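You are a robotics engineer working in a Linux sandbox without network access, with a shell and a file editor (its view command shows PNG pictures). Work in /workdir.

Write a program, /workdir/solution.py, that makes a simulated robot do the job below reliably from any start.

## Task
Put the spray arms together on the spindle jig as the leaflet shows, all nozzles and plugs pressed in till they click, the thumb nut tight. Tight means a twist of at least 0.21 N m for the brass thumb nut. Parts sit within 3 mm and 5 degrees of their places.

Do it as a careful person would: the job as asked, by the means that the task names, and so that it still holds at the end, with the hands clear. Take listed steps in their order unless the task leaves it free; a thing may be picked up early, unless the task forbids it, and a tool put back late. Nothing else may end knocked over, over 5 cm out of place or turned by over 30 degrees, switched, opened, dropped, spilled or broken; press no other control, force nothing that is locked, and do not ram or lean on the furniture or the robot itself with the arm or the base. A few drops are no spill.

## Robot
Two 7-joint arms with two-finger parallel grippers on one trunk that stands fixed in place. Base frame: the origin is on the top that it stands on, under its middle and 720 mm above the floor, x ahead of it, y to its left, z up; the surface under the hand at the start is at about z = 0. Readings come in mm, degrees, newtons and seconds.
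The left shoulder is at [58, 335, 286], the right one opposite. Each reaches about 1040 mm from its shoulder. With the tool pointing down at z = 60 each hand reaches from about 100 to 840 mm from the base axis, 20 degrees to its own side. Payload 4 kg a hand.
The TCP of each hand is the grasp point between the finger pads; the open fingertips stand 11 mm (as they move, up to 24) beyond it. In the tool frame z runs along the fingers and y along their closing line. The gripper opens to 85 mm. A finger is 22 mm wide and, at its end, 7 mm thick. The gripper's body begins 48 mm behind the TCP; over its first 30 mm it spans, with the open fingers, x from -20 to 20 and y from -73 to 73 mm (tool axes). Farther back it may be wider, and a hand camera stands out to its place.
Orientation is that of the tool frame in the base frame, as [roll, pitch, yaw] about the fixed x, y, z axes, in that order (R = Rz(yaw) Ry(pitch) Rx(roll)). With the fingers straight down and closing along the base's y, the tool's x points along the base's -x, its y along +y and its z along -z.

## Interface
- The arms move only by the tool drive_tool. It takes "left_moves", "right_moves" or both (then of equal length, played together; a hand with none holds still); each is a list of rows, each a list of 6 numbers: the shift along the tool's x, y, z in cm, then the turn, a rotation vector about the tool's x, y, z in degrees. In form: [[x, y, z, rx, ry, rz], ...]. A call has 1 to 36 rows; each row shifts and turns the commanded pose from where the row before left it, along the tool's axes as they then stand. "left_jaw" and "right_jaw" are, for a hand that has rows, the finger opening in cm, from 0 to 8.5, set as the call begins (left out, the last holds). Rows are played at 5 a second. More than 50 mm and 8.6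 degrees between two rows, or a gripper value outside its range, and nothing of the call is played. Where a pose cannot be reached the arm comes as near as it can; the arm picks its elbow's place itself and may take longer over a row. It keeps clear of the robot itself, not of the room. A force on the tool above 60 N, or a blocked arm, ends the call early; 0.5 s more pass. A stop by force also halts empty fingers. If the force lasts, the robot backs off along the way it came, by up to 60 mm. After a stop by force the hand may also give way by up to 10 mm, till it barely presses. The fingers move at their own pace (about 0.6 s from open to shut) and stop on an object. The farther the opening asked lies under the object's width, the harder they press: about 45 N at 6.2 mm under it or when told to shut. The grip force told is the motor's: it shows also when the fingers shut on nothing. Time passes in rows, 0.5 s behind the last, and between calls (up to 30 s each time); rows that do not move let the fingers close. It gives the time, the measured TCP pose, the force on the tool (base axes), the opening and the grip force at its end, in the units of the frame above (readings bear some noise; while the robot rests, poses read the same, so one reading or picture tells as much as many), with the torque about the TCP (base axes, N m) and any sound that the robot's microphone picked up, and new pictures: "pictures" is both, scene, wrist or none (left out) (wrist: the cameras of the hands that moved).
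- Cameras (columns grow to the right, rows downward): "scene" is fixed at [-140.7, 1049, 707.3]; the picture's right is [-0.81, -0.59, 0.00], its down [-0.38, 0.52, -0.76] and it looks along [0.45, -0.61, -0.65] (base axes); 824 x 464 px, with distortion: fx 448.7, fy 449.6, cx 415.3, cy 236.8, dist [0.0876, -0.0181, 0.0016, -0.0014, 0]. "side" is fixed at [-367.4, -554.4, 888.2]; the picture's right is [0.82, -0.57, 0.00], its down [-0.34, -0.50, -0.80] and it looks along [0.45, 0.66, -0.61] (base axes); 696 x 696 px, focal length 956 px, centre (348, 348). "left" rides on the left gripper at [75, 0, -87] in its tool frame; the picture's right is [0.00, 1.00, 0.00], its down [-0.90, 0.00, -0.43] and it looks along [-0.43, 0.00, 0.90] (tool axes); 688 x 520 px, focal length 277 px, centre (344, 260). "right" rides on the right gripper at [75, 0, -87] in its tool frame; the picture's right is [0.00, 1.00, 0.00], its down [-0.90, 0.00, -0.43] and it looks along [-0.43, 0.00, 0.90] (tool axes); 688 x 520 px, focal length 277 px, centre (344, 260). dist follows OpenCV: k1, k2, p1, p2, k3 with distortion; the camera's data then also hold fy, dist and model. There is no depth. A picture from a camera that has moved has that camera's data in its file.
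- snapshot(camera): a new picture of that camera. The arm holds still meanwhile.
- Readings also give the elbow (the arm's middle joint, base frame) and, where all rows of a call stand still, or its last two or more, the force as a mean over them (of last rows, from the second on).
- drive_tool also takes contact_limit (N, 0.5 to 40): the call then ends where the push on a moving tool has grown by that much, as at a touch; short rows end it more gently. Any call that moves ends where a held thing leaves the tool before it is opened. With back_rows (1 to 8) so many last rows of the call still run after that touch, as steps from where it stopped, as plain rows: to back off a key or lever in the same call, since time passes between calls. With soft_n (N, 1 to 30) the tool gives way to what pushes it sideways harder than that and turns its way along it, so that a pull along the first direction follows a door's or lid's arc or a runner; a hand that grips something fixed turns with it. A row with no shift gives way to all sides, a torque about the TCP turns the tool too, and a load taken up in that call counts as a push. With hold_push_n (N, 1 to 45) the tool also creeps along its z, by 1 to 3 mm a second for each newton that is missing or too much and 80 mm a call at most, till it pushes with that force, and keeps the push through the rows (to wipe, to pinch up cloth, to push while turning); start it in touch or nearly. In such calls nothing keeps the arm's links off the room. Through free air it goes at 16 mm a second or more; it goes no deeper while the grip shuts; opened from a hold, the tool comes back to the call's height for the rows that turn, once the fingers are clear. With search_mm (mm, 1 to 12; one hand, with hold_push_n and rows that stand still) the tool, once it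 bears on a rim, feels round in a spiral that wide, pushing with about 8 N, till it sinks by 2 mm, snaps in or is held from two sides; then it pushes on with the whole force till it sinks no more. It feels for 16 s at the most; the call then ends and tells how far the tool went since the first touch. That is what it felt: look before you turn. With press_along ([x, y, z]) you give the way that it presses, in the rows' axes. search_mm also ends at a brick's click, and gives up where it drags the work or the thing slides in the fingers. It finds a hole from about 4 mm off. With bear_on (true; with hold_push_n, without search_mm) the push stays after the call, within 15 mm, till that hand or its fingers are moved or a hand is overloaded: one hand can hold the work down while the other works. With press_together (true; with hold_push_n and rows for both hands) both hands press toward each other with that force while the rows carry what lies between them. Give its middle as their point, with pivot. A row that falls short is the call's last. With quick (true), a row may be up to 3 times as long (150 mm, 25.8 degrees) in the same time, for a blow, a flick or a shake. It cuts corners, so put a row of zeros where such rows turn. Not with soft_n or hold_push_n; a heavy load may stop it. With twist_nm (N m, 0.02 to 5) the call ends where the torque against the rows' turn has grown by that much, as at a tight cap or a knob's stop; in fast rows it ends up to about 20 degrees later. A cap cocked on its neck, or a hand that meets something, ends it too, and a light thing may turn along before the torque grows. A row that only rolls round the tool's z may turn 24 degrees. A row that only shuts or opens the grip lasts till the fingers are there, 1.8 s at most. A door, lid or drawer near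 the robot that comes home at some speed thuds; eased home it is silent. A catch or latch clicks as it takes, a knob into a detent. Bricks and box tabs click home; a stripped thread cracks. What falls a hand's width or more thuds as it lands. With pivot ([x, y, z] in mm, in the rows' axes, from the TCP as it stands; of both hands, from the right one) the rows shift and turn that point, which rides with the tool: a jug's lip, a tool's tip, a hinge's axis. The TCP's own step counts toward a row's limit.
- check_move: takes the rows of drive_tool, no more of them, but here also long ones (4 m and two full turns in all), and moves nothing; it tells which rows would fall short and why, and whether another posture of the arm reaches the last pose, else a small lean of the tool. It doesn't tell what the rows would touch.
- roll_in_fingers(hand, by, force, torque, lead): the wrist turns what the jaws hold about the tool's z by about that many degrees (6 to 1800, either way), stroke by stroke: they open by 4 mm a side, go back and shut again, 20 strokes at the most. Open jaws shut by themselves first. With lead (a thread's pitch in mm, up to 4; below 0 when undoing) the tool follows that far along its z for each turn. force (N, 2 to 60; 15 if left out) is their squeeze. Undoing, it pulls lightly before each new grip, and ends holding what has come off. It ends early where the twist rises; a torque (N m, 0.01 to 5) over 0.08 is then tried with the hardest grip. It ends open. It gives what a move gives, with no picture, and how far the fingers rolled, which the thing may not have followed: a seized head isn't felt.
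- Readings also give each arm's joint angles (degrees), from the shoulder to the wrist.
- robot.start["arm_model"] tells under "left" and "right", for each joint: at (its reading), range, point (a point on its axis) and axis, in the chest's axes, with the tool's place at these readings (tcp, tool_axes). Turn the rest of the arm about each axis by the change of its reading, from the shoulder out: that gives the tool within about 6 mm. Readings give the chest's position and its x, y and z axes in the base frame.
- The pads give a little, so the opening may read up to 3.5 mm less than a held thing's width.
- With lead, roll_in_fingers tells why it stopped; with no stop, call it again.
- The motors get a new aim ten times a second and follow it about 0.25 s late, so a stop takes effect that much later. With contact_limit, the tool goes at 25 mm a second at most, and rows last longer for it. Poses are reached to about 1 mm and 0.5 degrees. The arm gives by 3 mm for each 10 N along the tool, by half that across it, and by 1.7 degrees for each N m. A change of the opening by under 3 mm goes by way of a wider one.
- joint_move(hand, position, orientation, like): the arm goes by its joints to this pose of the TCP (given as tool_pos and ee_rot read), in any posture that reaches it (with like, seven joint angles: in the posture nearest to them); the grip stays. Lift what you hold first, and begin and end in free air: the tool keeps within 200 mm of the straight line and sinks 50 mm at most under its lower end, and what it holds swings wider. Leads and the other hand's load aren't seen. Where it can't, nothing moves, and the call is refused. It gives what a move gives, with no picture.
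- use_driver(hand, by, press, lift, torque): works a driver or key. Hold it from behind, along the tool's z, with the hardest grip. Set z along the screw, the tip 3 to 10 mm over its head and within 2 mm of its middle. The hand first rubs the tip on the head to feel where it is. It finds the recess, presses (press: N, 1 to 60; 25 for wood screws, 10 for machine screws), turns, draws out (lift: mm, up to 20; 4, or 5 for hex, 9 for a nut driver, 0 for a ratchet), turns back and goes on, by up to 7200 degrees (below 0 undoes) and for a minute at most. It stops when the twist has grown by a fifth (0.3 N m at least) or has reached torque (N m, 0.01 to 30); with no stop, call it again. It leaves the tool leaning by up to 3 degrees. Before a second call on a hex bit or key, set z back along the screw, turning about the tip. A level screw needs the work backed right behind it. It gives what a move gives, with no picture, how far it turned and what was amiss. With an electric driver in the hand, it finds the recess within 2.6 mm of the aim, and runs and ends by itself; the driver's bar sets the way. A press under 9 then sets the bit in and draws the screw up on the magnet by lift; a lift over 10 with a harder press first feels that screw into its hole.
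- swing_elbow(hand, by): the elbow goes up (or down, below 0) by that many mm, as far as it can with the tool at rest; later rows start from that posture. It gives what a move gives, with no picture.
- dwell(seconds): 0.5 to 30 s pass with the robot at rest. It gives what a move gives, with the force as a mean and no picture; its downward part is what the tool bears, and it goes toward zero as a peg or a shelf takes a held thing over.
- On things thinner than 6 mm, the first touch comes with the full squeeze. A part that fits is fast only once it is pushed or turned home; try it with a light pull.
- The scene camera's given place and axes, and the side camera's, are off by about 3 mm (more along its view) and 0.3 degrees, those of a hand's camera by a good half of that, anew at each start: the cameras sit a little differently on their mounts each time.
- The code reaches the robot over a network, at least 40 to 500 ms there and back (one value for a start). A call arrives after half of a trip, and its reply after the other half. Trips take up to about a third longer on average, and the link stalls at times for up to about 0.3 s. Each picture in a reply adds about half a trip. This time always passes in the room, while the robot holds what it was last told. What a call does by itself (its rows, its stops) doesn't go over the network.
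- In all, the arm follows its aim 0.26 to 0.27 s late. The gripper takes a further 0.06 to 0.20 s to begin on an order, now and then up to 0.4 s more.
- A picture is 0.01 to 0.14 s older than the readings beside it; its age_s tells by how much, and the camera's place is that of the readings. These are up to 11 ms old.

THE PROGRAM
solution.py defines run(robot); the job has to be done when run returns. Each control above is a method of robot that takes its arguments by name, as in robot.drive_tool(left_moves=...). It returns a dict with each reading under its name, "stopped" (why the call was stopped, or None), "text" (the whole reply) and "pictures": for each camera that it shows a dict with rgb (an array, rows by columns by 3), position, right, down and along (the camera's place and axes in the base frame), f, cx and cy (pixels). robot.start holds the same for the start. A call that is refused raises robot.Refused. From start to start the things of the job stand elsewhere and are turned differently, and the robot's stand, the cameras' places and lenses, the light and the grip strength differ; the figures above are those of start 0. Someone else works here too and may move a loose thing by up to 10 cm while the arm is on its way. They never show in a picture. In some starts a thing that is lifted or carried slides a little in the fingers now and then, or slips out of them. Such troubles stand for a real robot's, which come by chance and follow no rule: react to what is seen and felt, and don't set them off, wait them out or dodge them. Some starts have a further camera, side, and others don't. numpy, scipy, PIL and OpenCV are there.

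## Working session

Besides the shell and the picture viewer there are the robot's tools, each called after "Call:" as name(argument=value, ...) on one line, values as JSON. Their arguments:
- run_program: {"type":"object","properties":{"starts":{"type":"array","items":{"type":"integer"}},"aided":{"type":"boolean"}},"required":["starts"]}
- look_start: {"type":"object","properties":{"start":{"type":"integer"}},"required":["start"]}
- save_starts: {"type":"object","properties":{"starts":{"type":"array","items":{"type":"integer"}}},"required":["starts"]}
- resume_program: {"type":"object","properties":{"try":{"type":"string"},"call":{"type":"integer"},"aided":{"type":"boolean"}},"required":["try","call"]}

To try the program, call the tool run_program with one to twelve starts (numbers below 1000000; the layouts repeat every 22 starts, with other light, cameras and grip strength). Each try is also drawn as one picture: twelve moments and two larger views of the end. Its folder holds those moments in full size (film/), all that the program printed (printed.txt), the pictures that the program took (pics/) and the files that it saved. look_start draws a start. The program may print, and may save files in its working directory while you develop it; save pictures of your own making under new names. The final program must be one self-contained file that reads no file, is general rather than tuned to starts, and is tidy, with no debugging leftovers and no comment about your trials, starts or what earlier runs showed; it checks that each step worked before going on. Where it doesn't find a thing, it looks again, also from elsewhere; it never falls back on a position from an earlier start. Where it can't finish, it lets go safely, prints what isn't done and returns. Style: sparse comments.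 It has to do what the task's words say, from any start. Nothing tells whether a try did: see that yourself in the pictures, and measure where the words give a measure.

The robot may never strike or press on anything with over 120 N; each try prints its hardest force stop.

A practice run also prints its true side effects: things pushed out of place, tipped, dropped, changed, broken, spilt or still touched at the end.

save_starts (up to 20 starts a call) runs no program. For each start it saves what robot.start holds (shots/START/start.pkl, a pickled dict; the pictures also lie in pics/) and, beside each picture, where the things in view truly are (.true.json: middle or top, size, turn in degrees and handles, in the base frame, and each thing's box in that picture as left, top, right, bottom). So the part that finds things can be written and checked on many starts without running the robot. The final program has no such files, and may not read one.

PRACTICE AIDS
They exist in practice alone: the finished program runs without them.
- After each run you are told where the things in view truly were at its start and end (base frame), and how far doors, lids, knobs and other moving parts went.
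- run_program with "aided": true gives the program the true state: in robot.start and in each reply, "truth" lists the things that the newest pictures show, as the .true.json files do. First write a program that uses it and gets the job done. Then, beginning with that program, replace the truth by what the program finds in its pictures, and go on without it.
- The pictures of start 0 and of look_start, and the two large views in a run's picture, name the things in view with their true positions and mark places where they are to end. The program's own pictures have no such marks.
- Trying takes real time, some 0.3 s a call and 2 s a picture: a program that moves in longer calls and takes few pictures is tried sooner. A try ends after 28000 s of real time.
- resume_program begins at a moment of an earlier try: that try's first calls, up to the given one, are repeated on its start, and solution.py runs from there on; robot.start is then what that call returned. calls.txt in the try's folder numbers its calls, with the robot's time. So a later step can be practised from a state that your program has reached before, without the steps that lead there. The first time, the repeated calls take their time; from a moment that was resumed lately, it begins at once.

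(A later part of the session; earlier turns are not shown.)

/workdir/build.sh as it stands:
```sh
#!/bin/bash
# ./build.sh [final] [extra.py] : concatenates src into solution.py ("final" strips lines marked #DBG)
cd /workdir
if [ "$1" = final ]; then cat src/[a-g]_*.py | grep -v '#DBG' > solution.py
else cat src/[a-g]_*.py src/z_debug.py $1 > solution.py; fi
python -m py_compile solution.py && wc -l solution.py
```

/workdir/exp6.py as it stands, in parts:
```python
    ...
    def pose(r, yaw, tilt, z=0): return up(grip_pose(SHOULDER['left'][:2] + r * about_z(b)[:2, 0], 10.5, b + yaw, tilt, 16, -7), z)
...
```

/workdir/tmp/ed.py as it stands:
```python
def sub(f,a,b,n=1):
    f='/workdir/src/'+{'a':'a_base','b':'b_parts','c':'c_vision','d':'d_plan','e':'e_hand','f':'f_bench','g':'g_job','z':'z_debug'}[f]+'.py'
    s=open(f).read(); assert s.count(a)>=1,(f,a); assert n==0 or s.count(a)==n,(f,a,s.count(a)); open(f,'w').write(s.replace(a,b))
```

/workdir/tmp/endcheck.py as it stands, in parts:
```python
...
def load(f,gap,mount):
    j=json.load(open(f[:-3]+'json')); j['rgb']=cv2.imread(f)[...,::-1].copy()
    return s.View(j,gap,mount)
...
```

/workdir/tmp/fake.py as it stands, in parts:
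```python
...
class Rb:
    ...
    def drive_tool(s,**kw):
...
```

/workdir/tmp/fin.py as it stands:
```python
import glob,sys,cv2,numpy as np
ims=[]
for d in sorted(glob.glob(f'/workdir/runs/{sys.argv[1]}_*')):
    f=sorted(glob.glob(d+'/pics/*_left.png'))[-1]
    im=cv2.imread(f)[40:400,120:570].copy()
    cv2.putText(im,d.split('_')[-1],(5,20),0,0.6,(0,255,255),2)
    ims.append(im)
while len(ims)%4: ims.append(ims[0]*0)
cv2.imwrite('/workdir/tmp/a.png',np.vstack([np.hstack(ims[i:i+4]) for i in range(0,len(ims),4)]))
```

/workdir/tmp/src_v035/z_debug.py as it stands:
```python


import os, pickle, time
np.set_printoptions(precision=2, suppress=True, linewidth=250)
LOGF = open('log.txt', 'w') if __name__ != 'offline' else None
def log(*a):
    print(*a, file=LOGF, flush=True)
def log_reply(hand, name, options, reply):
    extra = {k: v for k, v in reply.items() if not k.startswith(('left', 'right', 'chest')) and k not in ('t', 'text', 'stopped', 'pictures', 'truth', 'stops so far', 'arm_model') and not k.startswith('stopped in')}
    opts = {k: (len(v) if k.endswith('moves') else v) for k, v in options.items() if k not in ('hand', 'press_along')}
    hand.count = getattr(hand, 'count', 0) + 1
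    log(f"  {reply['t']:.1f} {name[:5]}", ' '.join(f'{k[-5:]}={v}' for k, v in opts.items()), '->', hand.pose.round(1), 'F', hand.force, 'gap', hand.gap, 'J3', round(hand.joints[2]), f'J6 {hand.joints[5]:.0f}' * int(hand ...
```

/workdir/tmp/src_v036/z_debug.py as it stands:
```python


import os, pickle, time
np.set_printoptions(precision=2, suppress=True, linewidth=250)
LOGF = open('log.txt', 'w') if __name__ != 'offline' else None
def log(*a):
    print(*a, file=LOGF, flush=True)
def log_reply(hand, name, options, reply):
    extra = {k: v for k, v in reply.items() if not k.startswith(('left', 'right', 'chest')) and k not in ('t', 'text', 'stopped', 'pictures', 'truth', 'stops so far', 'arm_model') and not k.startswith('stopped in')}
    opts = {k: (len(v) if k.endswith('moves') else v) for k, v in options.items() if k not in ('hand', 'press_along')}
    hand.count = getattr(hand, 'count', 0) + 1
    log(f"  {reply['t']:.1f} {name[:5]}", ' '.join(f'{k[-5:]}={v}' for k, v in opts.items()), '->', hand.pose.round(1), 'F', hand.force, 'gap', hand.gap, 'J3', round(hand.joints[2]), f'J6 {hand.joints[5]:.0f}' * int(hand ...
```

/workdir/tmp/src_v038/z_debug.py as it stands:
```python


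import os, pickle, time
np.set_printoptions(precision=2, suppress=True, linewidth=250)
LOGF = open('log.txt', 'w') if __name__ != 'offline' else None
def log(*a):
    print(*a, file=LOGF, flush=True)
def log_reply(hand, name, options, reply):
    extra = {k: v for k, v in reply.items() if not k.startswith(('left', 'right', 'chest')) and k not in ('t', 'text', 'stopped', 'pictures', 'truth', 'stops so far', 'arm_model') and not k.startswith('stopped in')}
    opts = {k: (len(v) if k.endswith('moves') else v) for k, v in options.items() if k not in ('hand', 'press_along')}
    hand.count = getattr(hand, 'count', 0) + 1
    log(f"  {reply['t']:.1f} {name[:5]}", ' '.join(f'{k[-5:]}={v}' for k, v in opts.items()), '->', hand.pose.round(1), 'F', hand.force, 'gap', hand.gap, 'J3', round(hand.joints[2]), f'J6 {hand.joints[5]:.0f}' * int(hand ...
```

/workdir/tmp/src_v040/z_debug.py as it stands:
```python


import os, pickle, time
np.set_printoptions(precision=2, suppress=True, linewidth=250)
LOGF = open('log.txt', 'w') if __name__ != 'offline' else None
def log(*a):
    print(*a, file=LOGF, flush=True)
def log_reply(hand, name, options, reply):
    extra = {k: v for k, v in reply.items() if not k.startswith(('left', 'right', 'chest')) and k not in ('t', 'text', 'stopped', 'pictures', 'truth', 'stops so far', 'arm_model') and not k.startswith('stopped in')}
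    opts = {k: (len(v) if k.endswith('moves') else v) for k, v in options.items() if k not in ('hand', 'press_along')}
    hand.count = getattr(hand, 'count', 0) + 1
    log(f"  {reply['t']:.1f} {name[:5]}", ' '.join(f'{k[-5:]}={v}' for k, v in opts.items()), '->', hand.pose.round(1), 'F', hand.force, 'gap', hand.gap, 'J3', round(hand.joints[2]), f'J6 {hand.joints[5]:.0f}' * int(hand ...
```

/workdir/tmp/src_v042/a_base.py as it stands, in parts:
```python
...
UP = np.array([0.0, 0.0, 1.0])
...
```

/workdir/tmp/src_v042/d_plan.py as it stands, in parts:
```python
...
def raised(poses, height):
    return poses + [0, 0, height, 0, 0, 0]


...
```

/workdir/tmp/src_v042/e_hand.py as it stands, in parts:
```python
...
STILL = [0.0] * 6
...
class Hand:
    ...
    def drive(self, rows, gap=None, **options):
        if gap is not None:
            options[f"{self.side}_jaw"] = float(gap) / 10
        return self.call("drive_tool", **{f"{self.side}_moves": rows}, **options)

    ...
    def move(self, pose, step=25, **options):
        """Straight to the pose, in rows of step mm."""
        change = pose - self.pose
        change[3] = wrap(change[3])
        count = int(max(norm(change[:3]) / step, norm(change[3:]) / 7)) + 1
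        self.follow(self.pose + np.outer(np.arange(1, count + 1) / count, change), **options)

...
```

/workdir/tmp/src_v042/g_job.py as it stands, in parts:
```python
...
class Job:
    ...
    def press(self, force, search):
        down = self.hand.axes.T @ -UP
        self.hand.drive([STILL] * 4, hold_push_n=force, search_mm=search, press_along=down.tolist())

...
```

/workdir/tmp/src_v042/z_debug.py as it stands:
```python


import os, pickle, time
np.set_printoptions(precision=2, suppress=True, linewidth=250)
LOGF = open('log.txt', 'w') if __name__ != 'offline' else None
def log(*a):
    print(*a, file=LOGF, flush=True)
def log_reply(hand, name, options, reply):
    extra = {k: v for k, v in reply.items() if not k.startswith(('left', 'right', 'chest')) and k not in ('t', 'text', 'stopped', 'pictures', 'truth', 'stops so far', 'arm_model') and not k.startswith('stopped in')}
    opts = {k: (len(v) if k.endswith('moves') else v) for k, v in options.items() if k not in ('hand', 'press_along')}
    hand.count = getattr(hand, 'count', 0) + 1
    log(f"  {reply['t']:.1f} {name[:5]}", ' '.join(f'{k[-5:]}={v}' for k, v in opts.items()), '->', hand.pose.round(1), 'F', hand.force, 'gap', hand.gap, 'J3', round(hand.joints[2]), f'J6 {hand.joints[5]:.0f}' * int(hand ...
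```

View /workdir/tmp/a.png

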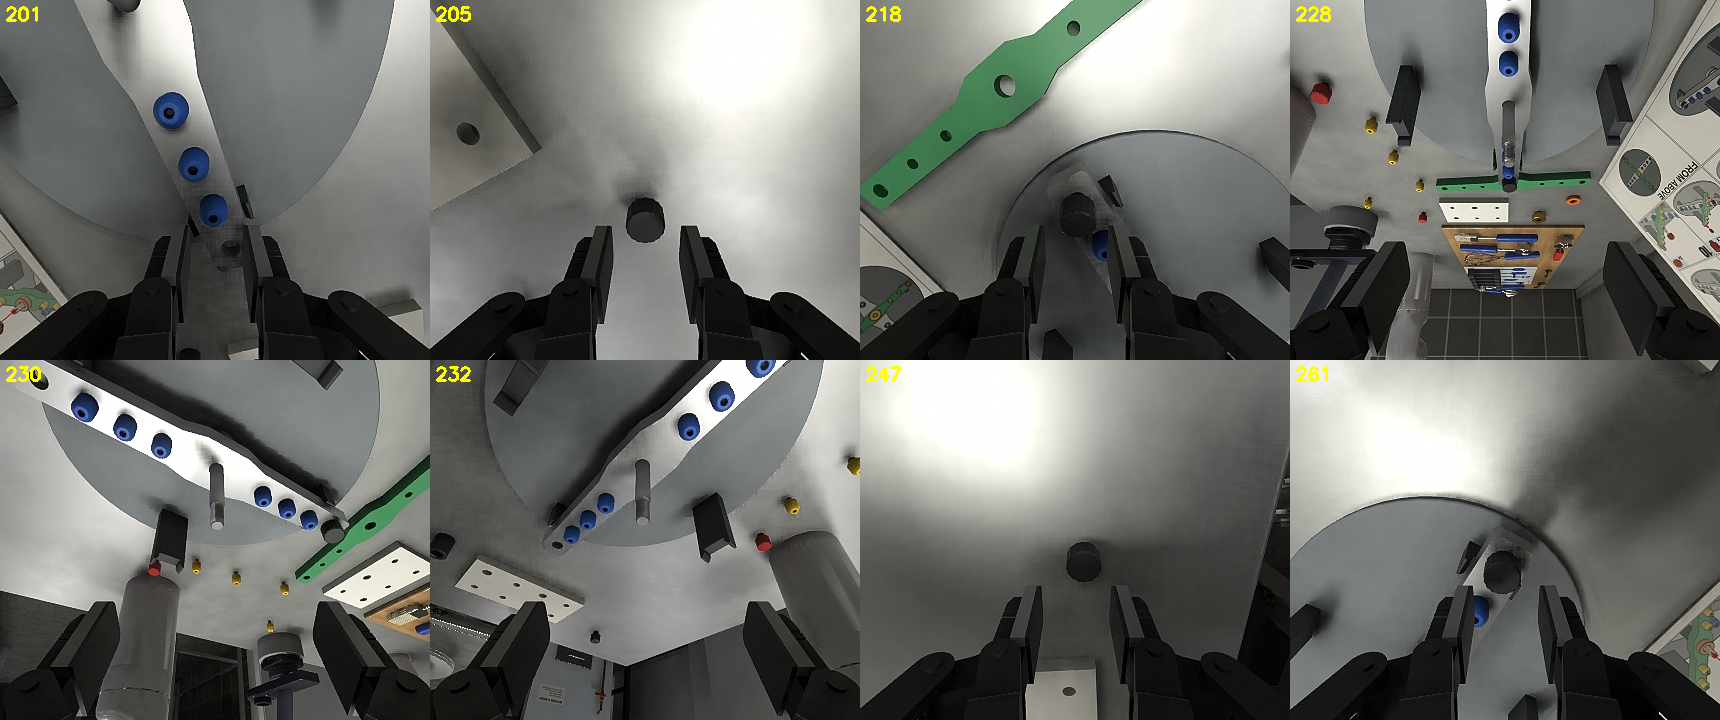

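```bash
cd /workdir && sed -n '176,212p' runs/042_start148/calls.txt | tr '\n' ';'; cat > solution.py <<'E'
def run(robot):
    s = robot.start
    print({k: s.get(k) for k in ("t", "left_tool_pos", "left_ee_rot", "left_ft_force", "left_finger_gap", "stopped", "heard")})
    print(s["text"][:500])
E
```

```text
176 327.4 s drive_tool;177 328.7 s drive_tool;178 330.1 s drive_tool;179 333.7 s drive_tool;180 334.9 s drive_tool;181 336.4 s drive_tool;182 353.6 s drive_tool;183 355.2 s drive_tool;184 356.4 s drive_tool;185 356.5 s snapshot;186 358.4 s drive_tool;187 362.0 s drive_tool;188 365.8 s drive_tool;189 367.2 s drive_tool;190 369.6 s drive_tool;191 386.8 s drive_tool;192 388.6 s drive_tool;193 392.5 s drive_tool;194 392.6 s snapshot;195 395.9 s drive_tool;196 396.0 s snapshot;197 398.9 s drive_tool;198 399.0 s snapshot;199 401.9 s drive_tool;200 404.8 s drive_tool;201 407.7 s drive_tool;202 409.9 s drive_tool;203 410.9 s drive_tool;204 411.7 s drive_tool;205 413.6 s drive_tool;206 414.7 s drive_tool;207 431.9 s drive_tool;208 433.8 s drive_tool;209 437.4 s drive_tool;210 439.8 s drive_tool;211 439.9 s snapshot;212 442.0 s drive_tool;
```

Call:
resume_program(try="042_start148", call=182)

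```text
start 148: the program ran to its end; ended at 354 s after 0 calls; force stops 0; side effects: wash end is still touched; picture: runs/043_start148/film.png
truly, at the start (base frame, mm): wash arm middle [350.0, 592.0, 9.0], turned -2.0 degrees; rinse arm middle [353.0, 155.0, 8.0], turned 5.0 degrees; bearing bush middle [448.0, 732.0, 6.0], turned 135.0 degrees; spacer sleeve middle [438.0, 661.0, 14.0], turned 103.0 degrees; thrust ring middle [477.0, 81.0, 5.0], turned 87.0 degrees; wash nozzle middle [482.0, 680.0, 12.0], turned 12.0 degrees; wash nozzle middle [499.0, 812.0, 12.0], turned -110.0 degrees; wash nozzle middle [402.0, 826.0, 12.0], turned -92.0 degrees; large end plug middle [117.0, 748.0, 12.0], turned -133.0 degrees; wash nozzle middle [567.0, 697.0, 12.0], turned 48.0 degrees; wash nozzle middle [351.0, 835.0, 12.0], turned 98.0 degrees; wash nozzle middle [87.0, 510.0, 12.0], turned -11.0 degrees; large end plug middle [153.0, 624.0, 12.0], turned -140.0 degrees; rinse nozzle middle [171.0, 303.0, 12.0], turned -120.0 degrees; small end plug middle [160.0, 13.0, 12.0], turned -4.0 degrees; small end plug middle [139.0, 355.0, 12.0], turned 179.0 degrees
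truly, at the end (base frame, mm): wash arm middle [345.0, 371.0, 41.0], turned 90.0 degrees; rinse arm middle [353.0, 155.0, 8.0], turned 5.0 degrees; bearing bush middle [345.0, 370.0, 26.0], turned 155.0 degrees; spacer sleeve middle [438.0, 661.0, 14.0], turned 103.0 degrees; thrust ring middle [477.0, 81.0, 5.0], turned 87.0 degrees; wash nozzle middle [346.0, 292.0, 53.0], turned -48.0 degrees; wash nozzle middle [344.0, 479.0, 53.0], turned -144.0 degrees; wash nozzle middle [345.0, 421.0, 53.0], turned -136.0 degrees; large end plug middle [117.0, 748.0, 12.0], turned -133.0 degrees; wash nozzle middle [344.0, 450.0, 53.0], turned 23.0 degrees; wash nozzle middle [346.0, 263.0, 53.0], turned 94.0 degrees; wash nozzle middle [345.0, 321.0, 53.0], turned -99.0 degrees; large end plug middle [348.0, 233.0, 56.0], turned 135.0 degrees; rinse nozzle middle [171.0, 303.0, 12.0], turned -120.0 degrees; small end plug middle [160.0, 13.0, 12.0], turned -4.0 degrees; small end plug middle [139.0, 355.0, 12.0], turned 179.0 degrees
{'t': 353.6, 'left_tool_pos': [348.4, 235.1, 79.2], 'left_ee_rot': [-179.9, 0.1, -120.4], 'left_ft_force': [-0.4, 0.7, 8.6], 'left_finger_gap': 20.7, 'stopped': None, 'heard': None}
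t: 353.6
left_tool_pos: [348.4, 235.1, 79.2]
left_ee_rot: [-179.9, 0.1, -120.4]
left_ft_force: [-0.4, 0.7, 8.6]
left_mean force: [-0.41, -0.59, 7.65]
left_wrist_torque: [-0.01, 0.03, -0.03]
left_finger_gap: 20.7
left_grasp_force: 26.7
left_joint angles: [-4.1, 26.8, -29.0, 130.2, 27.3, 28.7, 73.9]
left_elbow: [248.0, 350.4, 663.5]
right_tool_pos: [391.8, -518.9, 330.8]
right_ee_rot: [179.4, 0.1, 30.0]
right_ft_force: [0.2, -0.2, 0.4]
right_mean force: [-0.01, -0.05, 0.02]
right_wrist_torque: [-0
```

Call:
resume_program(try="042_start148", call=191)

```text
start 148: the program ran to its end; ended at 387 s after 0 calls; force stops 0; side effects: wash end is still touched; picture: runs/044_start148/film.png
truly, at the start (base frame, mm): wash arm middle [350.0, 592.0, 9.0], turned -2.0 degrees; rinse arm middle [353.0, 155.0, 8.0], turned 5.0 degrees; bearing bush middle [448.0, 732.0, 6.0], turned 135.0 degrees; spacer sleeve middle [438.0, 661.0, 14.0], turned 103.0 degrees; thrust ring middle [477.0, 81.0, 5.0], turned 87.0 degrees; wash nozzle middle [482.0, 680.0, 12.0], turned 12.0 degrees; wash nozzle middle [499.0, 812.0, 12.0], turned -110.0 degrees; wash nozzle middle [402.0, 826.0, 12.0], turned -92.0 degrees; large end plug middle [117.0, 748.0, 12.0], turned -133.0 degrees; wash nozzle middle [567.0, 697.0, 12.0], turned 48.0 degrees; wash nozzle middle [351.0, 835.0, 12.0], turned 98.0 degrees; wash nozzle middle [87.0, 510.0, 12.0], turned -11.0 degrees; large end plug middle [153.0, 624.0, 12.0], turned -140.0 degrees; rinse nozzle middle [171.0, 303.0, 12.0], turned -120.0 degrees; small end plug middle [160.0, 13.0, 12.0], turned -4.0 degrees; small end plug middle [139.0, 355.0, 12.0], turned 179.0 degrees
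truly, at the end (base frame, mm): wash arm middle [345.0, 371.0, 41.0], turned 90.0 degrees; rinse arm middle [353.0, 155.0, 8.0], turned 5.0 degrees; spacer sleeve middle [438.0, 661.0, 14.0], turned 103.0 degrees; thrust ring middle [477.0, 81.0, 5.0], turned 87.0 degrees; wash nozzle middle [346.0, 292.0, 53.0], turned -48.0 degrees; wash nozzle middle [344.0, 479.0, 53.0], turned -144.0 degrees; wash nozzle middle [345.0, 421.0, 53.0], turned -136.0 degrees; large end plug middle [117.0, 748.0, 12.0], turned -133.0 degrees; wash nozzle middle [344.0, 450.0, 53.0], turned 23.0 degrees; wash nozzle middle [346.0, 263.0, 53.0], turned 94.0 degrees; wash nozzle middle [345.0, 321.0, 53.0], turned -99.0 degrees; large end plug middle [347.0, 232.0, 54.0], turned 136.0 degrees; rinse nozzle middle [171.0, 303.0, 12.0], turned -120.0 degrees; small end plug middle [160.0, 13.0, 12.0], turned -4.0 degrees; small end plug middle [139.0, 355.0, 12.0], turned 179.0 degrees; rinse nozzle middle [71.0, 84.0, 12.0], turned -88.0 degrees
{'t': 386.8, 'left_tool_pos': [344.2, 228.0, 91.7], 'left_ee_rot': [179.6, 0.4, 105.5], 'left_ft_force': [-1.7, -2.5, 7.7], 'left_finger_gap': 0.0, 'stopped': None, 'heard': None}
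t: 386.8
left_tool_pos: [344.2, 228.0, 91.7]
left_ee_rot: [179.6, 0.4, 105.5]
left_ft_force: [-1.7, -2.5, 7.7]
left_mean force: [-1.82, -1.8, 7.82]
left_wrist_torque: [-0.07, 0.07, -0.03]
left_finger_gap: 0.0
left_grasp_force: 21.7
left_joint angles: [34.3, 21.4, 18.8, 131.4, -14.7, 28.4, -109.3]
left_elbow: [194.0, 247.4, 677.5]
right_tool_pos: [391.8, -518.9, 330.8]
right_ee_rot: [179.4, 0.1, 30.0]
right_ft_force: [0.2, -0.2, 0.4]
right_mean force: [-0.01, -0.05, 0.02]
right_wrist_torque: [-0.
```

Call:
resume_program(try="042_start148", call=207)

```text
start 148: the program ran to its end; ended at 432 s after 0 calls; force stops 0; side effects: wash end is still touched; picture: runs/045_start148/film.png
truly, at the start (base frame, mm): wash arm middle [350.0, 592.0, 9.0], turned -2.0 degrees; rinse arm middle [353.0, 155.0, 8.0], turned 5.0 degrees; bearing bush middle [448.0, 732.0, 6.0], turned 135.0 degrees; spacer sleeve middle [438.0, 661.0, 14.0], turned 103.0 degrees; thrust ring middle [477.0, 81.0, 5.0], turned 87.0 degrees; wash nozzle middle [482.0, 680.0, 12.0], turned 12.0 degrees; wash nozzle middle [499.0, 812.0, 12.0], turned -110.0 degrees; wash nozzle middle [402.0, 826.0, 12.0], turned -92.0 degrees; large end plug middle [117.0, 748.0, 12.0], turned -133.0 degrees; wash nozzle middle [567.0, 697.0, 12.0], turned 48.0 degrees; wash nozzle middle [351.0, 835.0, 12.0], turned 98.0 degrees; wash nozzle middle [87.0, 510.0, 12.0], turned -11.0 degrees; large end plug middle [153.0, 624.0, 12.0], turned -140.0 degrees; rinse nozzle middle [171.0, 303.0, 12.0], turned -120.0 degrees; small end plug middle [160.0, 13.0, 12.0], turned -4.0 degrees; small end plug middle [139.0, 355.0, 12.0], turned 179.0 degrees
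truly, at the end (base frame, mm): wash arm middle [346.0, 370.0, 41.0], turned 90.0 degrees; rinse arm middle [353.0, 155.0, 8.0], turned 5.0 degrees; spacer sleeve middle [438.0, 661.0, 14.0], turned 103.0 degrees; thrust ring middle [477.0, 81.0, 5.0], turned 87.0 degrees; wash nozzle middle [345.0, 291.0, 53.0], turned -48.0 degrees; wash nozzle middle [346.0, 478.0, 53.0], turned -144.0 degrees; wash nozzle middle [346.0, 420.0, 53.0], turned -137.0 degrees; large end plug middle [117.0, 748.0, 12.0], turned -133.0 degrees; wash nozzle middle [346.0, 449.0, 53.0], turned 22.0 degrees; wash nozzle middle [345.0, 262.0, 53.0], turned 93.0 degrees; wash nozzle middle [345.0, 320.0, 53.0], turned -99.0 degrees; large end plug middle [345.0, 230.0, 53.0], turned 136.0 degrees; rinse nozzle middle [171.0, 303.0, 12.0], turned -120.0 degrees; small end plug middle [160.0, 13.0, 12.0], turned -4.0 degrees; small end plug middle [139.0, 355.0, 12.0], turned 179.0 degrees; rinse nozzle middle [71.0, 84.0, 12.0], turned -88.0 degrees
{'t': 431.9, 'left_tool_pos': [345.7, 229.9, 88.7], 'left_ee_rot': [179.8, 0.5, 104.1], 'left_ft_force': [-0.9, -2.6, 7.7], 'left_finger_gap': 0.0, 'stopped': None, 'heard': 'snap'}
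t: 431.9
left_tool_pos: [345.7, 229.9, 88.7]
left_ee_rot: [179.8, 0.5, 104.1]
left_ft_force: [-0.9, -2.6, 7.7]
left_mean force: [-1.07, -0.48, 7.77]
left_wrist_torque: [-0.05, 0.04, 0.0]
left_finger_gap: 0.0
left_grasp_force: 16.9
left_joint angles: [19.7, 21.7, 1.2, 130.8, -1.7, 27.1, -121.2]
left_elbow: [210.0, 283.4, 677.5]
right_tool_pos: [391.8, -519.0, 330.8]
right_ee_rot: [179.4, 0.1, 30.0]
right_ft_force: [0.2, -0.2, 0.4]
right_mean force: [-0.01, -0.05, 0.02]
right_wrist_torque: [-0.02,
```

```bash
cd /workdir && cp tmp/final_v042.py solution.py && wc -l solution.py; grep -n "self.press(\|def press" src/g_job.py; grep -h "pushed" runs/0[34]*/log.txt | awk '{printf "%.1f%s ", $2, substr($3,1,1)}' | cut -c1-400; echo; grep -h -B2 "pushed" runs/04[01]*/log.txt | cut -c1-230 | head -12
```

```text
1780 solution.py
355:    def press(self, force, search):
370:            self.press(9, 4 if short < before - 1 else 7)
384:            self.press(30, search)
397:                self.press(35, 1)
-0.7T -0.7T -0.8T -0.8T 1.0T 1.1T -0.8T -0.6T -0.8T -0.6T -0.7T 

  431.5 drive moves=9 limit=2 -> [346.5 511.5  91.6 -30.   -0.2   0.1] F [ 0.4  0.1 -0.3] gap 0.3 J3 32  stopped in row 3 (left hand): touch 
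  448.9 drive moves=4 ush_n=35 ch_mm=1 -> [347.2 509.   88.5 -28.9  -0.9  -1. ] F [0.5 1.5 6.7] gap 0.3 J3 34   {'the left tool went since the first touch': [-0.6, -1.9, -2.3], 'heard': 'snap'}
   pushed -0.5895266149253757 True
--
  414.2 drive moves=8 limit=2 -> [345.  130.   91.  -75.    0.4   0. ] F [0.6 0.3 0.3] gap 0.1 J3 20  stopped in row 3 (left hand): touch 
  418.6 drive moves=4 ush_n=35 ch_mm=1 -> [344.8 129.7  88.4 -74.9  -0.2  -0.3] F [-0.9  0.8  3.4] gap 0.1 J3 20  stopped in row 4 (left hand): it sank and bears again, or is held from two sides {'the left tool went since the firs
   pushed -0.6893464434772767 True
```

```bash
cd /workdir && grep -B2 "pushed 1\." runs/0[34]*/log.txt | cut -c1-330; echo; grep -h "ush_n=30" runs/0[34]*_start*/log.txt | grep -v snap | sed 's/.*gap [0-9.]* J3 [-0-9]* *//' | sed 's/{.*//' | sort | uniq -c; grep -h "ush_n=30" runs/0[34]*_start*/log.txt | grep -c snap; cat > solution.py <<'E'
import numpy as np
from scipy.spatial.transform import Rotation
def show(tag, s):
    print(tag, {k: s.get(k) for k in ("t", "left_tool_pos", "left_ft_force", "left_mean force", "stopped", "heard")})
def run(robot):
    s = robot.start
    show("start", s)
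    axes = Rotation.from_euler("xyz", s["left_ee_rot"], degrees=True).as_matrix()
    down = axes.T @ [0, 0, -1.0]
    for n in (4, 8):
        try:
            show(n, robot.drive_tool(left_moves=[[0.0] * 6] * n, hold_push_n=35, press_along=down.tolist()))
        except robot.Refused as e:
            print("refused", e)
            show(n, robot.drive_tool(left_moves=[[0.0] * 6] * n, hold_push_n=35))
E
```

```text
runs/036_start109/log.txt-  618.1 drive moves=8 limit=2 -> [275.9 177.2  91.2 134.8  -0.    0. ] F [ 0.5 -0.4  0.5] gap 0.0 J3 -14  stopped in row 3 (left hand): touch 
runs/036_start109/log.txt-  635.6 drive moves=4 ush_n=35 ch_mm=1 -> [275.8 177.   90.1 134.8  -0.2   0.1] F [-1.8 -1.   7.2] gap 0.0 J3 -14   {'the left tool went since the first touch': [-0.2, 0.2, -0.6], 'heard': 'snap'}
runs/036_start109/log.txt:   pushed 1.0106236925629446 True
--
runs/036_start111/log.txt-  420.1 drive moves=9 limit=2 -> [345.7 410.6  92.   45.    0.1   0.2] F [-0.4  0.2  0.3] gap 0.0 J3 -36  stopped in row 2 (left hand): touch 
runs/036_start111/log.txt-  437.6 drive moves=4 ush_n=35 ch_mm=1 -> [345.8 410.7  90.2  44.9   0.4   0.5] F [-0.3  2.4  7.6] gap 0.0 J3 -35   {'the left tool went since the first touch': [0.3, -0.7, -1.3], 'heard': 'snap'}
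runs/036_start111/log.txt:   pushed 1.1105471308942612 True

     10 
1106
```

Call:
resume_program(try="042_start148", call=190)

```text
start 148: the program ran to its end; ended at 373 s after 2 calls; force stops 0; side effects: wash end is still touched; picture: runs/046_start148/film.png
truly, at the start (base frame, mm): wash arm middle [350.0, 592.0, 9.0], turned -2.0 degrees; rinse arm middle [353.0, 155.0, 8.0], turned 5.0 degrees; bearing bush middle [448.0, 732.0, 6.0], turned 135.0 degrees; spacer sleeve middle [438.0, 661.0, 14.0], turned 103.0 degrees; thrust ring middle [477.0, 81.0, 5.0], turned 87.0 degrees; wash nozzle middle [482.0, 680.0, 12.0], turned 12.0 degrees; wash nozzle middle [499.0, 812.0, 12.0], turned -110.0 degrees; wash nozzle middle [402.0, 826.0, 12.0], turned -92.0 degrees; large end plug middle [117.0, 748.0, 12.0], turned -133.0 degrees; wash nozzle middle [567.0, 697.0, 12.0], turned 48.0 degrees; wash nozzle middle [351.0, 835.0, 12.0], turned 98.0 degrees; wash nozzle middle [87.0, 510.0, 12.0], turned -11.0 degrees; large end plug middle [153.0, 624.0, 12.0], turned -140.0 degrees; rinse nozzle middle [171.0, 303.0, 12.0], turned -120.0 degrees; small end plug middle [160.0, 13.0, 12.0], turned -4.0 degrees; small end plug middle [139.0, 355.0, 12.0], turned 179.0 degrees
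truly, at the end (base frame, mm): wash arm middle [345.0, 371.0, 41.0], turned 90.0 degrees; rinse arm middle [353.0, 155.0, 8.0], turned 5.0 degrees; spacer sleeve middle [438.0, 661.0, 14.0], turned 103.0 degrees; thrust ring middle [477.0, 81.0, 5.0], turned 87.0 degrees; wash nozzle middle [346.0, 292.0, 53.0], turned -48.0 degrees; wash nozzle middle [344.0, 479.0, 53.0], turned -144.0 degrees; wash nozzle middle [345.0, 421.0, 53.0], turned -136.0 degrees; large end plug middle [117.0, 748.0, 12.0], turned -133.0 degrees; wash nozzle middle [344.0, 450.0, 53.0], turned 23.0 degrees; wash nozzle middle [346.0, 263.0, 53.0], turned 94.0 degrees; wash nozzle middle [345.0, 321.0, 53.0], turned -99.0 degrees; large end plug middle [346.0, 231.0, 52.0], turned 136.0 degrees; rinse nozzle middle [171.0, 303.0, 12.0], turned -120.0 degrees; small end plug middle [160.0, 13.0, 12.0], turned -4.0 degrees; small end plug middle [139.0, 355.0, 12.0], turned 179.0 degrees; rinse nozzle middle [71.0, 84.0, 12.0], turned -88.0 degrees
start {'t': 369.6, 'left_tool_pos': [344.0, 229.1, 94.3], 'left_ft_force': [0.3, -0.3, 0.3], 'left_mean force': None, 'stopped': "stopped in row 8 (left hand): the force on the tool changed by as much as was asked; the commanded pose now lies on the row's line, as far along as the tool got", 'heard': None}
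4 {'t': 371.0, 'left_tool_pos': [341.3, 224.7, 88.4], 'left_ft_force': [-9.2, -9.4, 28.2], 'left_mean force': [-6.66, -6.68, 20.73], 'stopped': None, 'heard': 'snap'}
8 {'t': 373.1, 'left_tool_pos': [341.3, 224.6, 88.2], 'left_ft_force': [-10.8, -10.0, 35.9], 'left_mean force': [-10.24, -9.66, 34.45], 'stopped': None, 'heard': None}
```

```bash
cd /workdir && cp tmp/final_v042.py solution.py && wc -l solution.py
```

```text
1780 solution.py
```

```bash
cd /workdir/tmp && python - <<'E'
from ed import sub
sub('g','''    def press(self, force, search):
        down = self.hand.axes.T @ -UP
        self.hand.drive([STILL] * 4, hold_push_n=force, search_mm=search, press_along=down.tolist())
''','''    def press(self, force, **options):
        down = self.hand.axes.T @ -UP
        self.hand.drive([STILL] * 4, hold_push_n=force, press_along=down.tolist(), **options)
''')
sub('g','self.press(9, 4 if short < before - 1 else 7)','self.press(9, search_mm=4 if short < before - 1 else 7)')
sub('g','self.press(30, search)','self.press(30, search_mm=search)')
sub('g','''                self.press(35, 1)
''','''                self.press(35, search_mm=1)
                if "snap" not in hand.sounds:
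                    self.press(35)  # a search may end without having used the whole force
''')
E
cat > x_push.py <<'E'


_press = Job.press
def _light(self, force, **options):
    if force == 30:
        return _press(self, 4)
    if force == 35 and options:
        return log('SKIP wiggle')
    _press(self, force, **options)
Job.press = _light
def _click(self, pose):
    hand = self.hand
    hand.sounds = ""
    hand.move(raised(pose, hand.load.kind.stem + 6), step=5)
    hand.move(raised(pose, -2), step=1.5, contact_limit=3)
    log('FORCED partial', hand.point[2] - pose[2], hand.sounds)
    if hand.point[2] > pose[2] + hand.load.kind.stem - 1.2:
        _press(self, 30, search_mm=5)
    return "snap" in hand.sounds
Job.click_in = _click
E
cd .. && ./build.sh tmp/x_push.py
```

```text
1835 solution.py
```

Call:
run_program(starts=[148,3], aided=true)

```text
start 148: the program ran to its end; ended at 941 s after 441 calls; force stops 0; side effects: none; picture: runs/047_start148/film.png
truly, at the start (base frame, mm): wash arm middle [350.0, 592.0, 9.0], turned -2.0 degrees; rinse arm middle [353.0, 155.0, 8.0], turned 5.0 degrees; bearing bush middle [448.0, 732.0, 6.0], turned 135.0 degrees; spacer sleeve middle [438.0, 661.0, 14.0], turned 103.0 degrees; thrust ring middle [477.0, 81.0, 5.0], turned 87.0 degrees; wash nozzle middle [482.0, 680.0, 12.0], turned 12.0 degrees; wash nozzle middle [499.0, 812.0, 12.0], turned -110.0 degrees; wash nozzle middle [402.0, 826.0, 12.0], turned -92.0 degrees; large end plug middle [117.0, 748.0, 12.0], turned -133.0 degrees; wash nozzle middle [567.0, 697.0, 12.0], turned 48.0 degrees; wash nozzle middle [351.0, 835.0, 12.0], turned 98.0 degrees; wash nozzle middle [87.0, 510.0, 12.0], turned -11.0 degrees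; large end plug middle [153.0, 624.0, 12.0], turned -140.0 degrees; rinse nozzle middle [171.0, 303.0, 12.0], turned -120.0 degrees; small end plug middle [160.0, 13.0, 12.0], turned -4.0 degrees; small end plug middle [139.0, 355.0, 12.0], turned 179.0 degrees
truly, at the end (base frame, mm): wash arm middle [345.0, 371.0, 41.0], turned 90.0 degrees; rinse arm middle [345.0, 370.0, 85.0], turned 0.0 degrees; bearing bush middle [345.0, 371.0, 26.0], turned 27.0 degrees; spacer sleeve middle [345.0, 371.0, 64.0], turned 34.0 degrees; thrust ring middle [344.0, 370.0, 97.0], turned 162.0 degrees; wash nozzle middle [345.0, 292.0, 53.0], turned -83.0 degrees; wash nozzle middle [346.0, 479.0, 53.0], turned -60.0 degrees; wash nozzle middle [345.0, 421.0, 53.0], turned -75.0 degrees; large end plug middle [346.0, 511.0, 53.0], turned 135.0 degrees; wash nozzle middle [345.0, 450.0, 53.0], turned 13.0 degrees; wash nozzle middle [345.0, 263.0, 53.0], turned 31.0 degrees; wash nozzle middle [345.0, 321.0, 53.0], turned -97.0 degrees; large end plug middle [345.0, 231.0, 53.0], turned 154.0 degrees; rinse nozzle middle [260.0, 369.0, 96.0], turned -104.0 degrees; small end plug middle [465.0, 370.0, 95.0], turned 34.0 degrees; small end plug middle [225.0, 369.0, 95.0], turned 171.0 degrees
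The spray arms are assembled and the thumb nut is tight.

start 3: the program ran to its end; ended at 973 s after 439 calls; force stops 0; side effects: none; picture: runs/047_start3/film.png
truly, at the start (base frame, mm): wash arm middle [262.0, 580.0, 9.0], turned 5.0 degrees; rinse arm middle [356.0, 162.0, 8.0], turned 1.0 degrees; bearing bush middle [144.0, 680.0, 6.0], turned 46.0 degrees; spacer sleeve middle [505.0, 621.0, 14.0], turned -163.0 degrees; thrust ring middle [83.0, 91.0, 5.0], turned -162.0 degrees; wash nozzle middle [470.0, 677.0, 12.0], turned 59.0 degrees; wash nozzle middle [555.0, 688.0, 12.0], turned 128.0 degrees; wash nozzle middle [515.0, 723.0, 12.0], turned -21.0 degrees; large end plug middle [258.0, 805.0, 12.0], turned 178.0 degrees; wash nozzle middle [96.0, 684.0, 12.0], turned 13.0 degrees; wash nozzle middle [430.0, 649.0, 12.0], turned -92.0 degrees; wash nozzle middle [321.0, 815.0, 12.0], turned 0.0 degrees; large end plug middle [372.0, 837.0, 12.0], turned -33.0 degrees; rinse nozzle middle [162.0, 195.0, 12.0], turned -4.0 degrees; small end plug middle [160.0, 362.0, 12.0], turned -148.0 degrees; small end plug middle [501.0, 8.0, 12.0], turned -159.0 degrees
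truly, at the end (base frame, mm): wash arm middle [345.0, 370.0, 41.0], turned 90.0 degrees; rinse arm middle [345.0, 370.0, 85.0], turned 0.0 degrees; spacer sleeve middle [345.0, 369.0, 64.0], turned 128.0 degrees; thrust ring middle [345.0, 371.0, 97.0], turned 166.0 degrees; wash nozzle middle [345.0, 262.0, 53.0], turned 53.0 degrees; wash nozzle middle [345.0, 478.0, 53.0], turned 82.0 degrees; wash nozzle middle [345.0, 449.0, 53.0], turned 10.0 degrees; large end plug middle [345.0, 230.0, 53.0], turned 62.0 degrees; wash nozzle middle [345.0, 320.0, 53.0], turned -18.0 degrees; wash nozzle middle [345.0, 291.0, 53.0], turned -153.0 degrees; wash nozzle middle [345.0, 420.0, 53.0], turned -50.0 degrees; large end plug middle [345.0, 510.0, 53.0], turned -103.0 degrees; rinse nozzle middle [260.0, 371.0, 96.0], turned 29.0 degrees; small end plug middle [225.0, 371.0, 96.0], turned 146.0 degrees; small end plug middle [465.0, 370.0, 95.0], turned -118.0 degrees; rinse nozzle middle [293.0, 370.0, 96.0], turned 107.0 degrees
The spray arms are assembled and the thumb nut is tight.
```

```bash
cd /workdir && ./build.sh final; for d in $(ls -d runs/* | tail -2); do echo $d; grep "pushed" $d/log.txt | awk '{printf "%.1f%s ", $2, substr($3,1,1)}'; echo; echo "plain presses $(grep -c 'ush_n=35' $d/log.txt), with snap $(grep 'ush_n=35' $d/log.txt | grep -c snap), all snaps $(grep -v FORCED $d/log.txt | grep -c snap)"; grep 'ush_n=35' $d/log.txt | sed 's/.*F \[/[/; s/\].*/]/' | tr '\n' ' '; echo; done
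```

```text
1782 solution.py
runs/047_start148
-0.8T -1.1T -1.1T -1.0T -1.2T -3.0T -2.0T -2.0T -1.9T -3.0T -3.6T 
plain presses 11, with snap 11, all snaps 14
[-3.3  1.4 28.8] [-2.8  0.6 31.1] [-5.5 -1.2 31.1] [-3.8 -3.9 33.2] [-2.5 -4.3 28.7] [-4.3  0.1 28.4] [-4.9 -1.5 30.9] [-6.5 -2.4 33.1] [-7.6 -2.1 30.4] [-2.2 -0.7 25.9] [-5.8  1.1 28.3] 
runs/047_start3
-1.1T -1.1T -0.9T -1.0T -1.2T -1.0T -1.5T -3.1T -1.9T -2.0T -2.2T -2.5T 
plain presses 12, with snap 12, all snaps 14
[-5.7  2.4 31.4] [-3.6  1.6 31.5] [-5.3 -3.2 31.4] [-3.7 -1.4 31.5] [-4.7 -2.8 30.9] [-4.4  2.5 30.6] [-4.  -2.1 29.2] [-2.8 -1.8 30.9] [-5.1 -1.  33.5] [-7.2 -1.2 32.4] [-6.4  0.3 31.4] [-5.2 -0.6 30.5] 
```

```bash
cd /workdir/tmp && python - <<'E'
from ed import sub
sub('g','down = "snap" in hand.sounds or abs(hand.point[2] - pose[2]) < 2','down = "snap" in hand.sounds or -5 < hand.point[2] - pose[2] < 1.5')
E
cd .. && ./build.sh final && cp solution.py tmp/final_v048.py && rm -rf tmp/src_v048 && cp -r src tmp/src_v048 && diff tmp/final_v042.py solution.py; grep -c "log(\|truth\|DBG" solution.py
```

```text
1782 solution.py
1580c1580
<     def press(self, force, search):
---
>     def press(self, force, **options):
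1582c1582
<         self.hand.drive([STILL] * 4, hold_push_n=force, search_mm=search, press_along=down.tolist())
---
>         self.hand.drive([STILL] * 4, hold_push_n=force, press_along=down.tolist(), **options)
1595c1595
<             self.press(9, 4 if short < before - 1 else 7)
---
>             self.press(9, search_mm=4 if short < before - 1 else 7)
1609c1609
<             self.press(30, search)
---
>             self.press(30, search_mm=search)
1622,1623c1622,1625
<                 self.press(35, 1)
<                 down = "snap" in hand.sounds or abs(hand.point[2] - pose[2]) < 2
---
>                 self.press(35, search_mm=1)
>                 if "snap" not in hand.sounds:
>                     self.press(35)  # a search may end without having used the whole force
>                 down = "snap" in hand.sounds or -5 < hand.point[2] - pose[2] < 1.5
0
```

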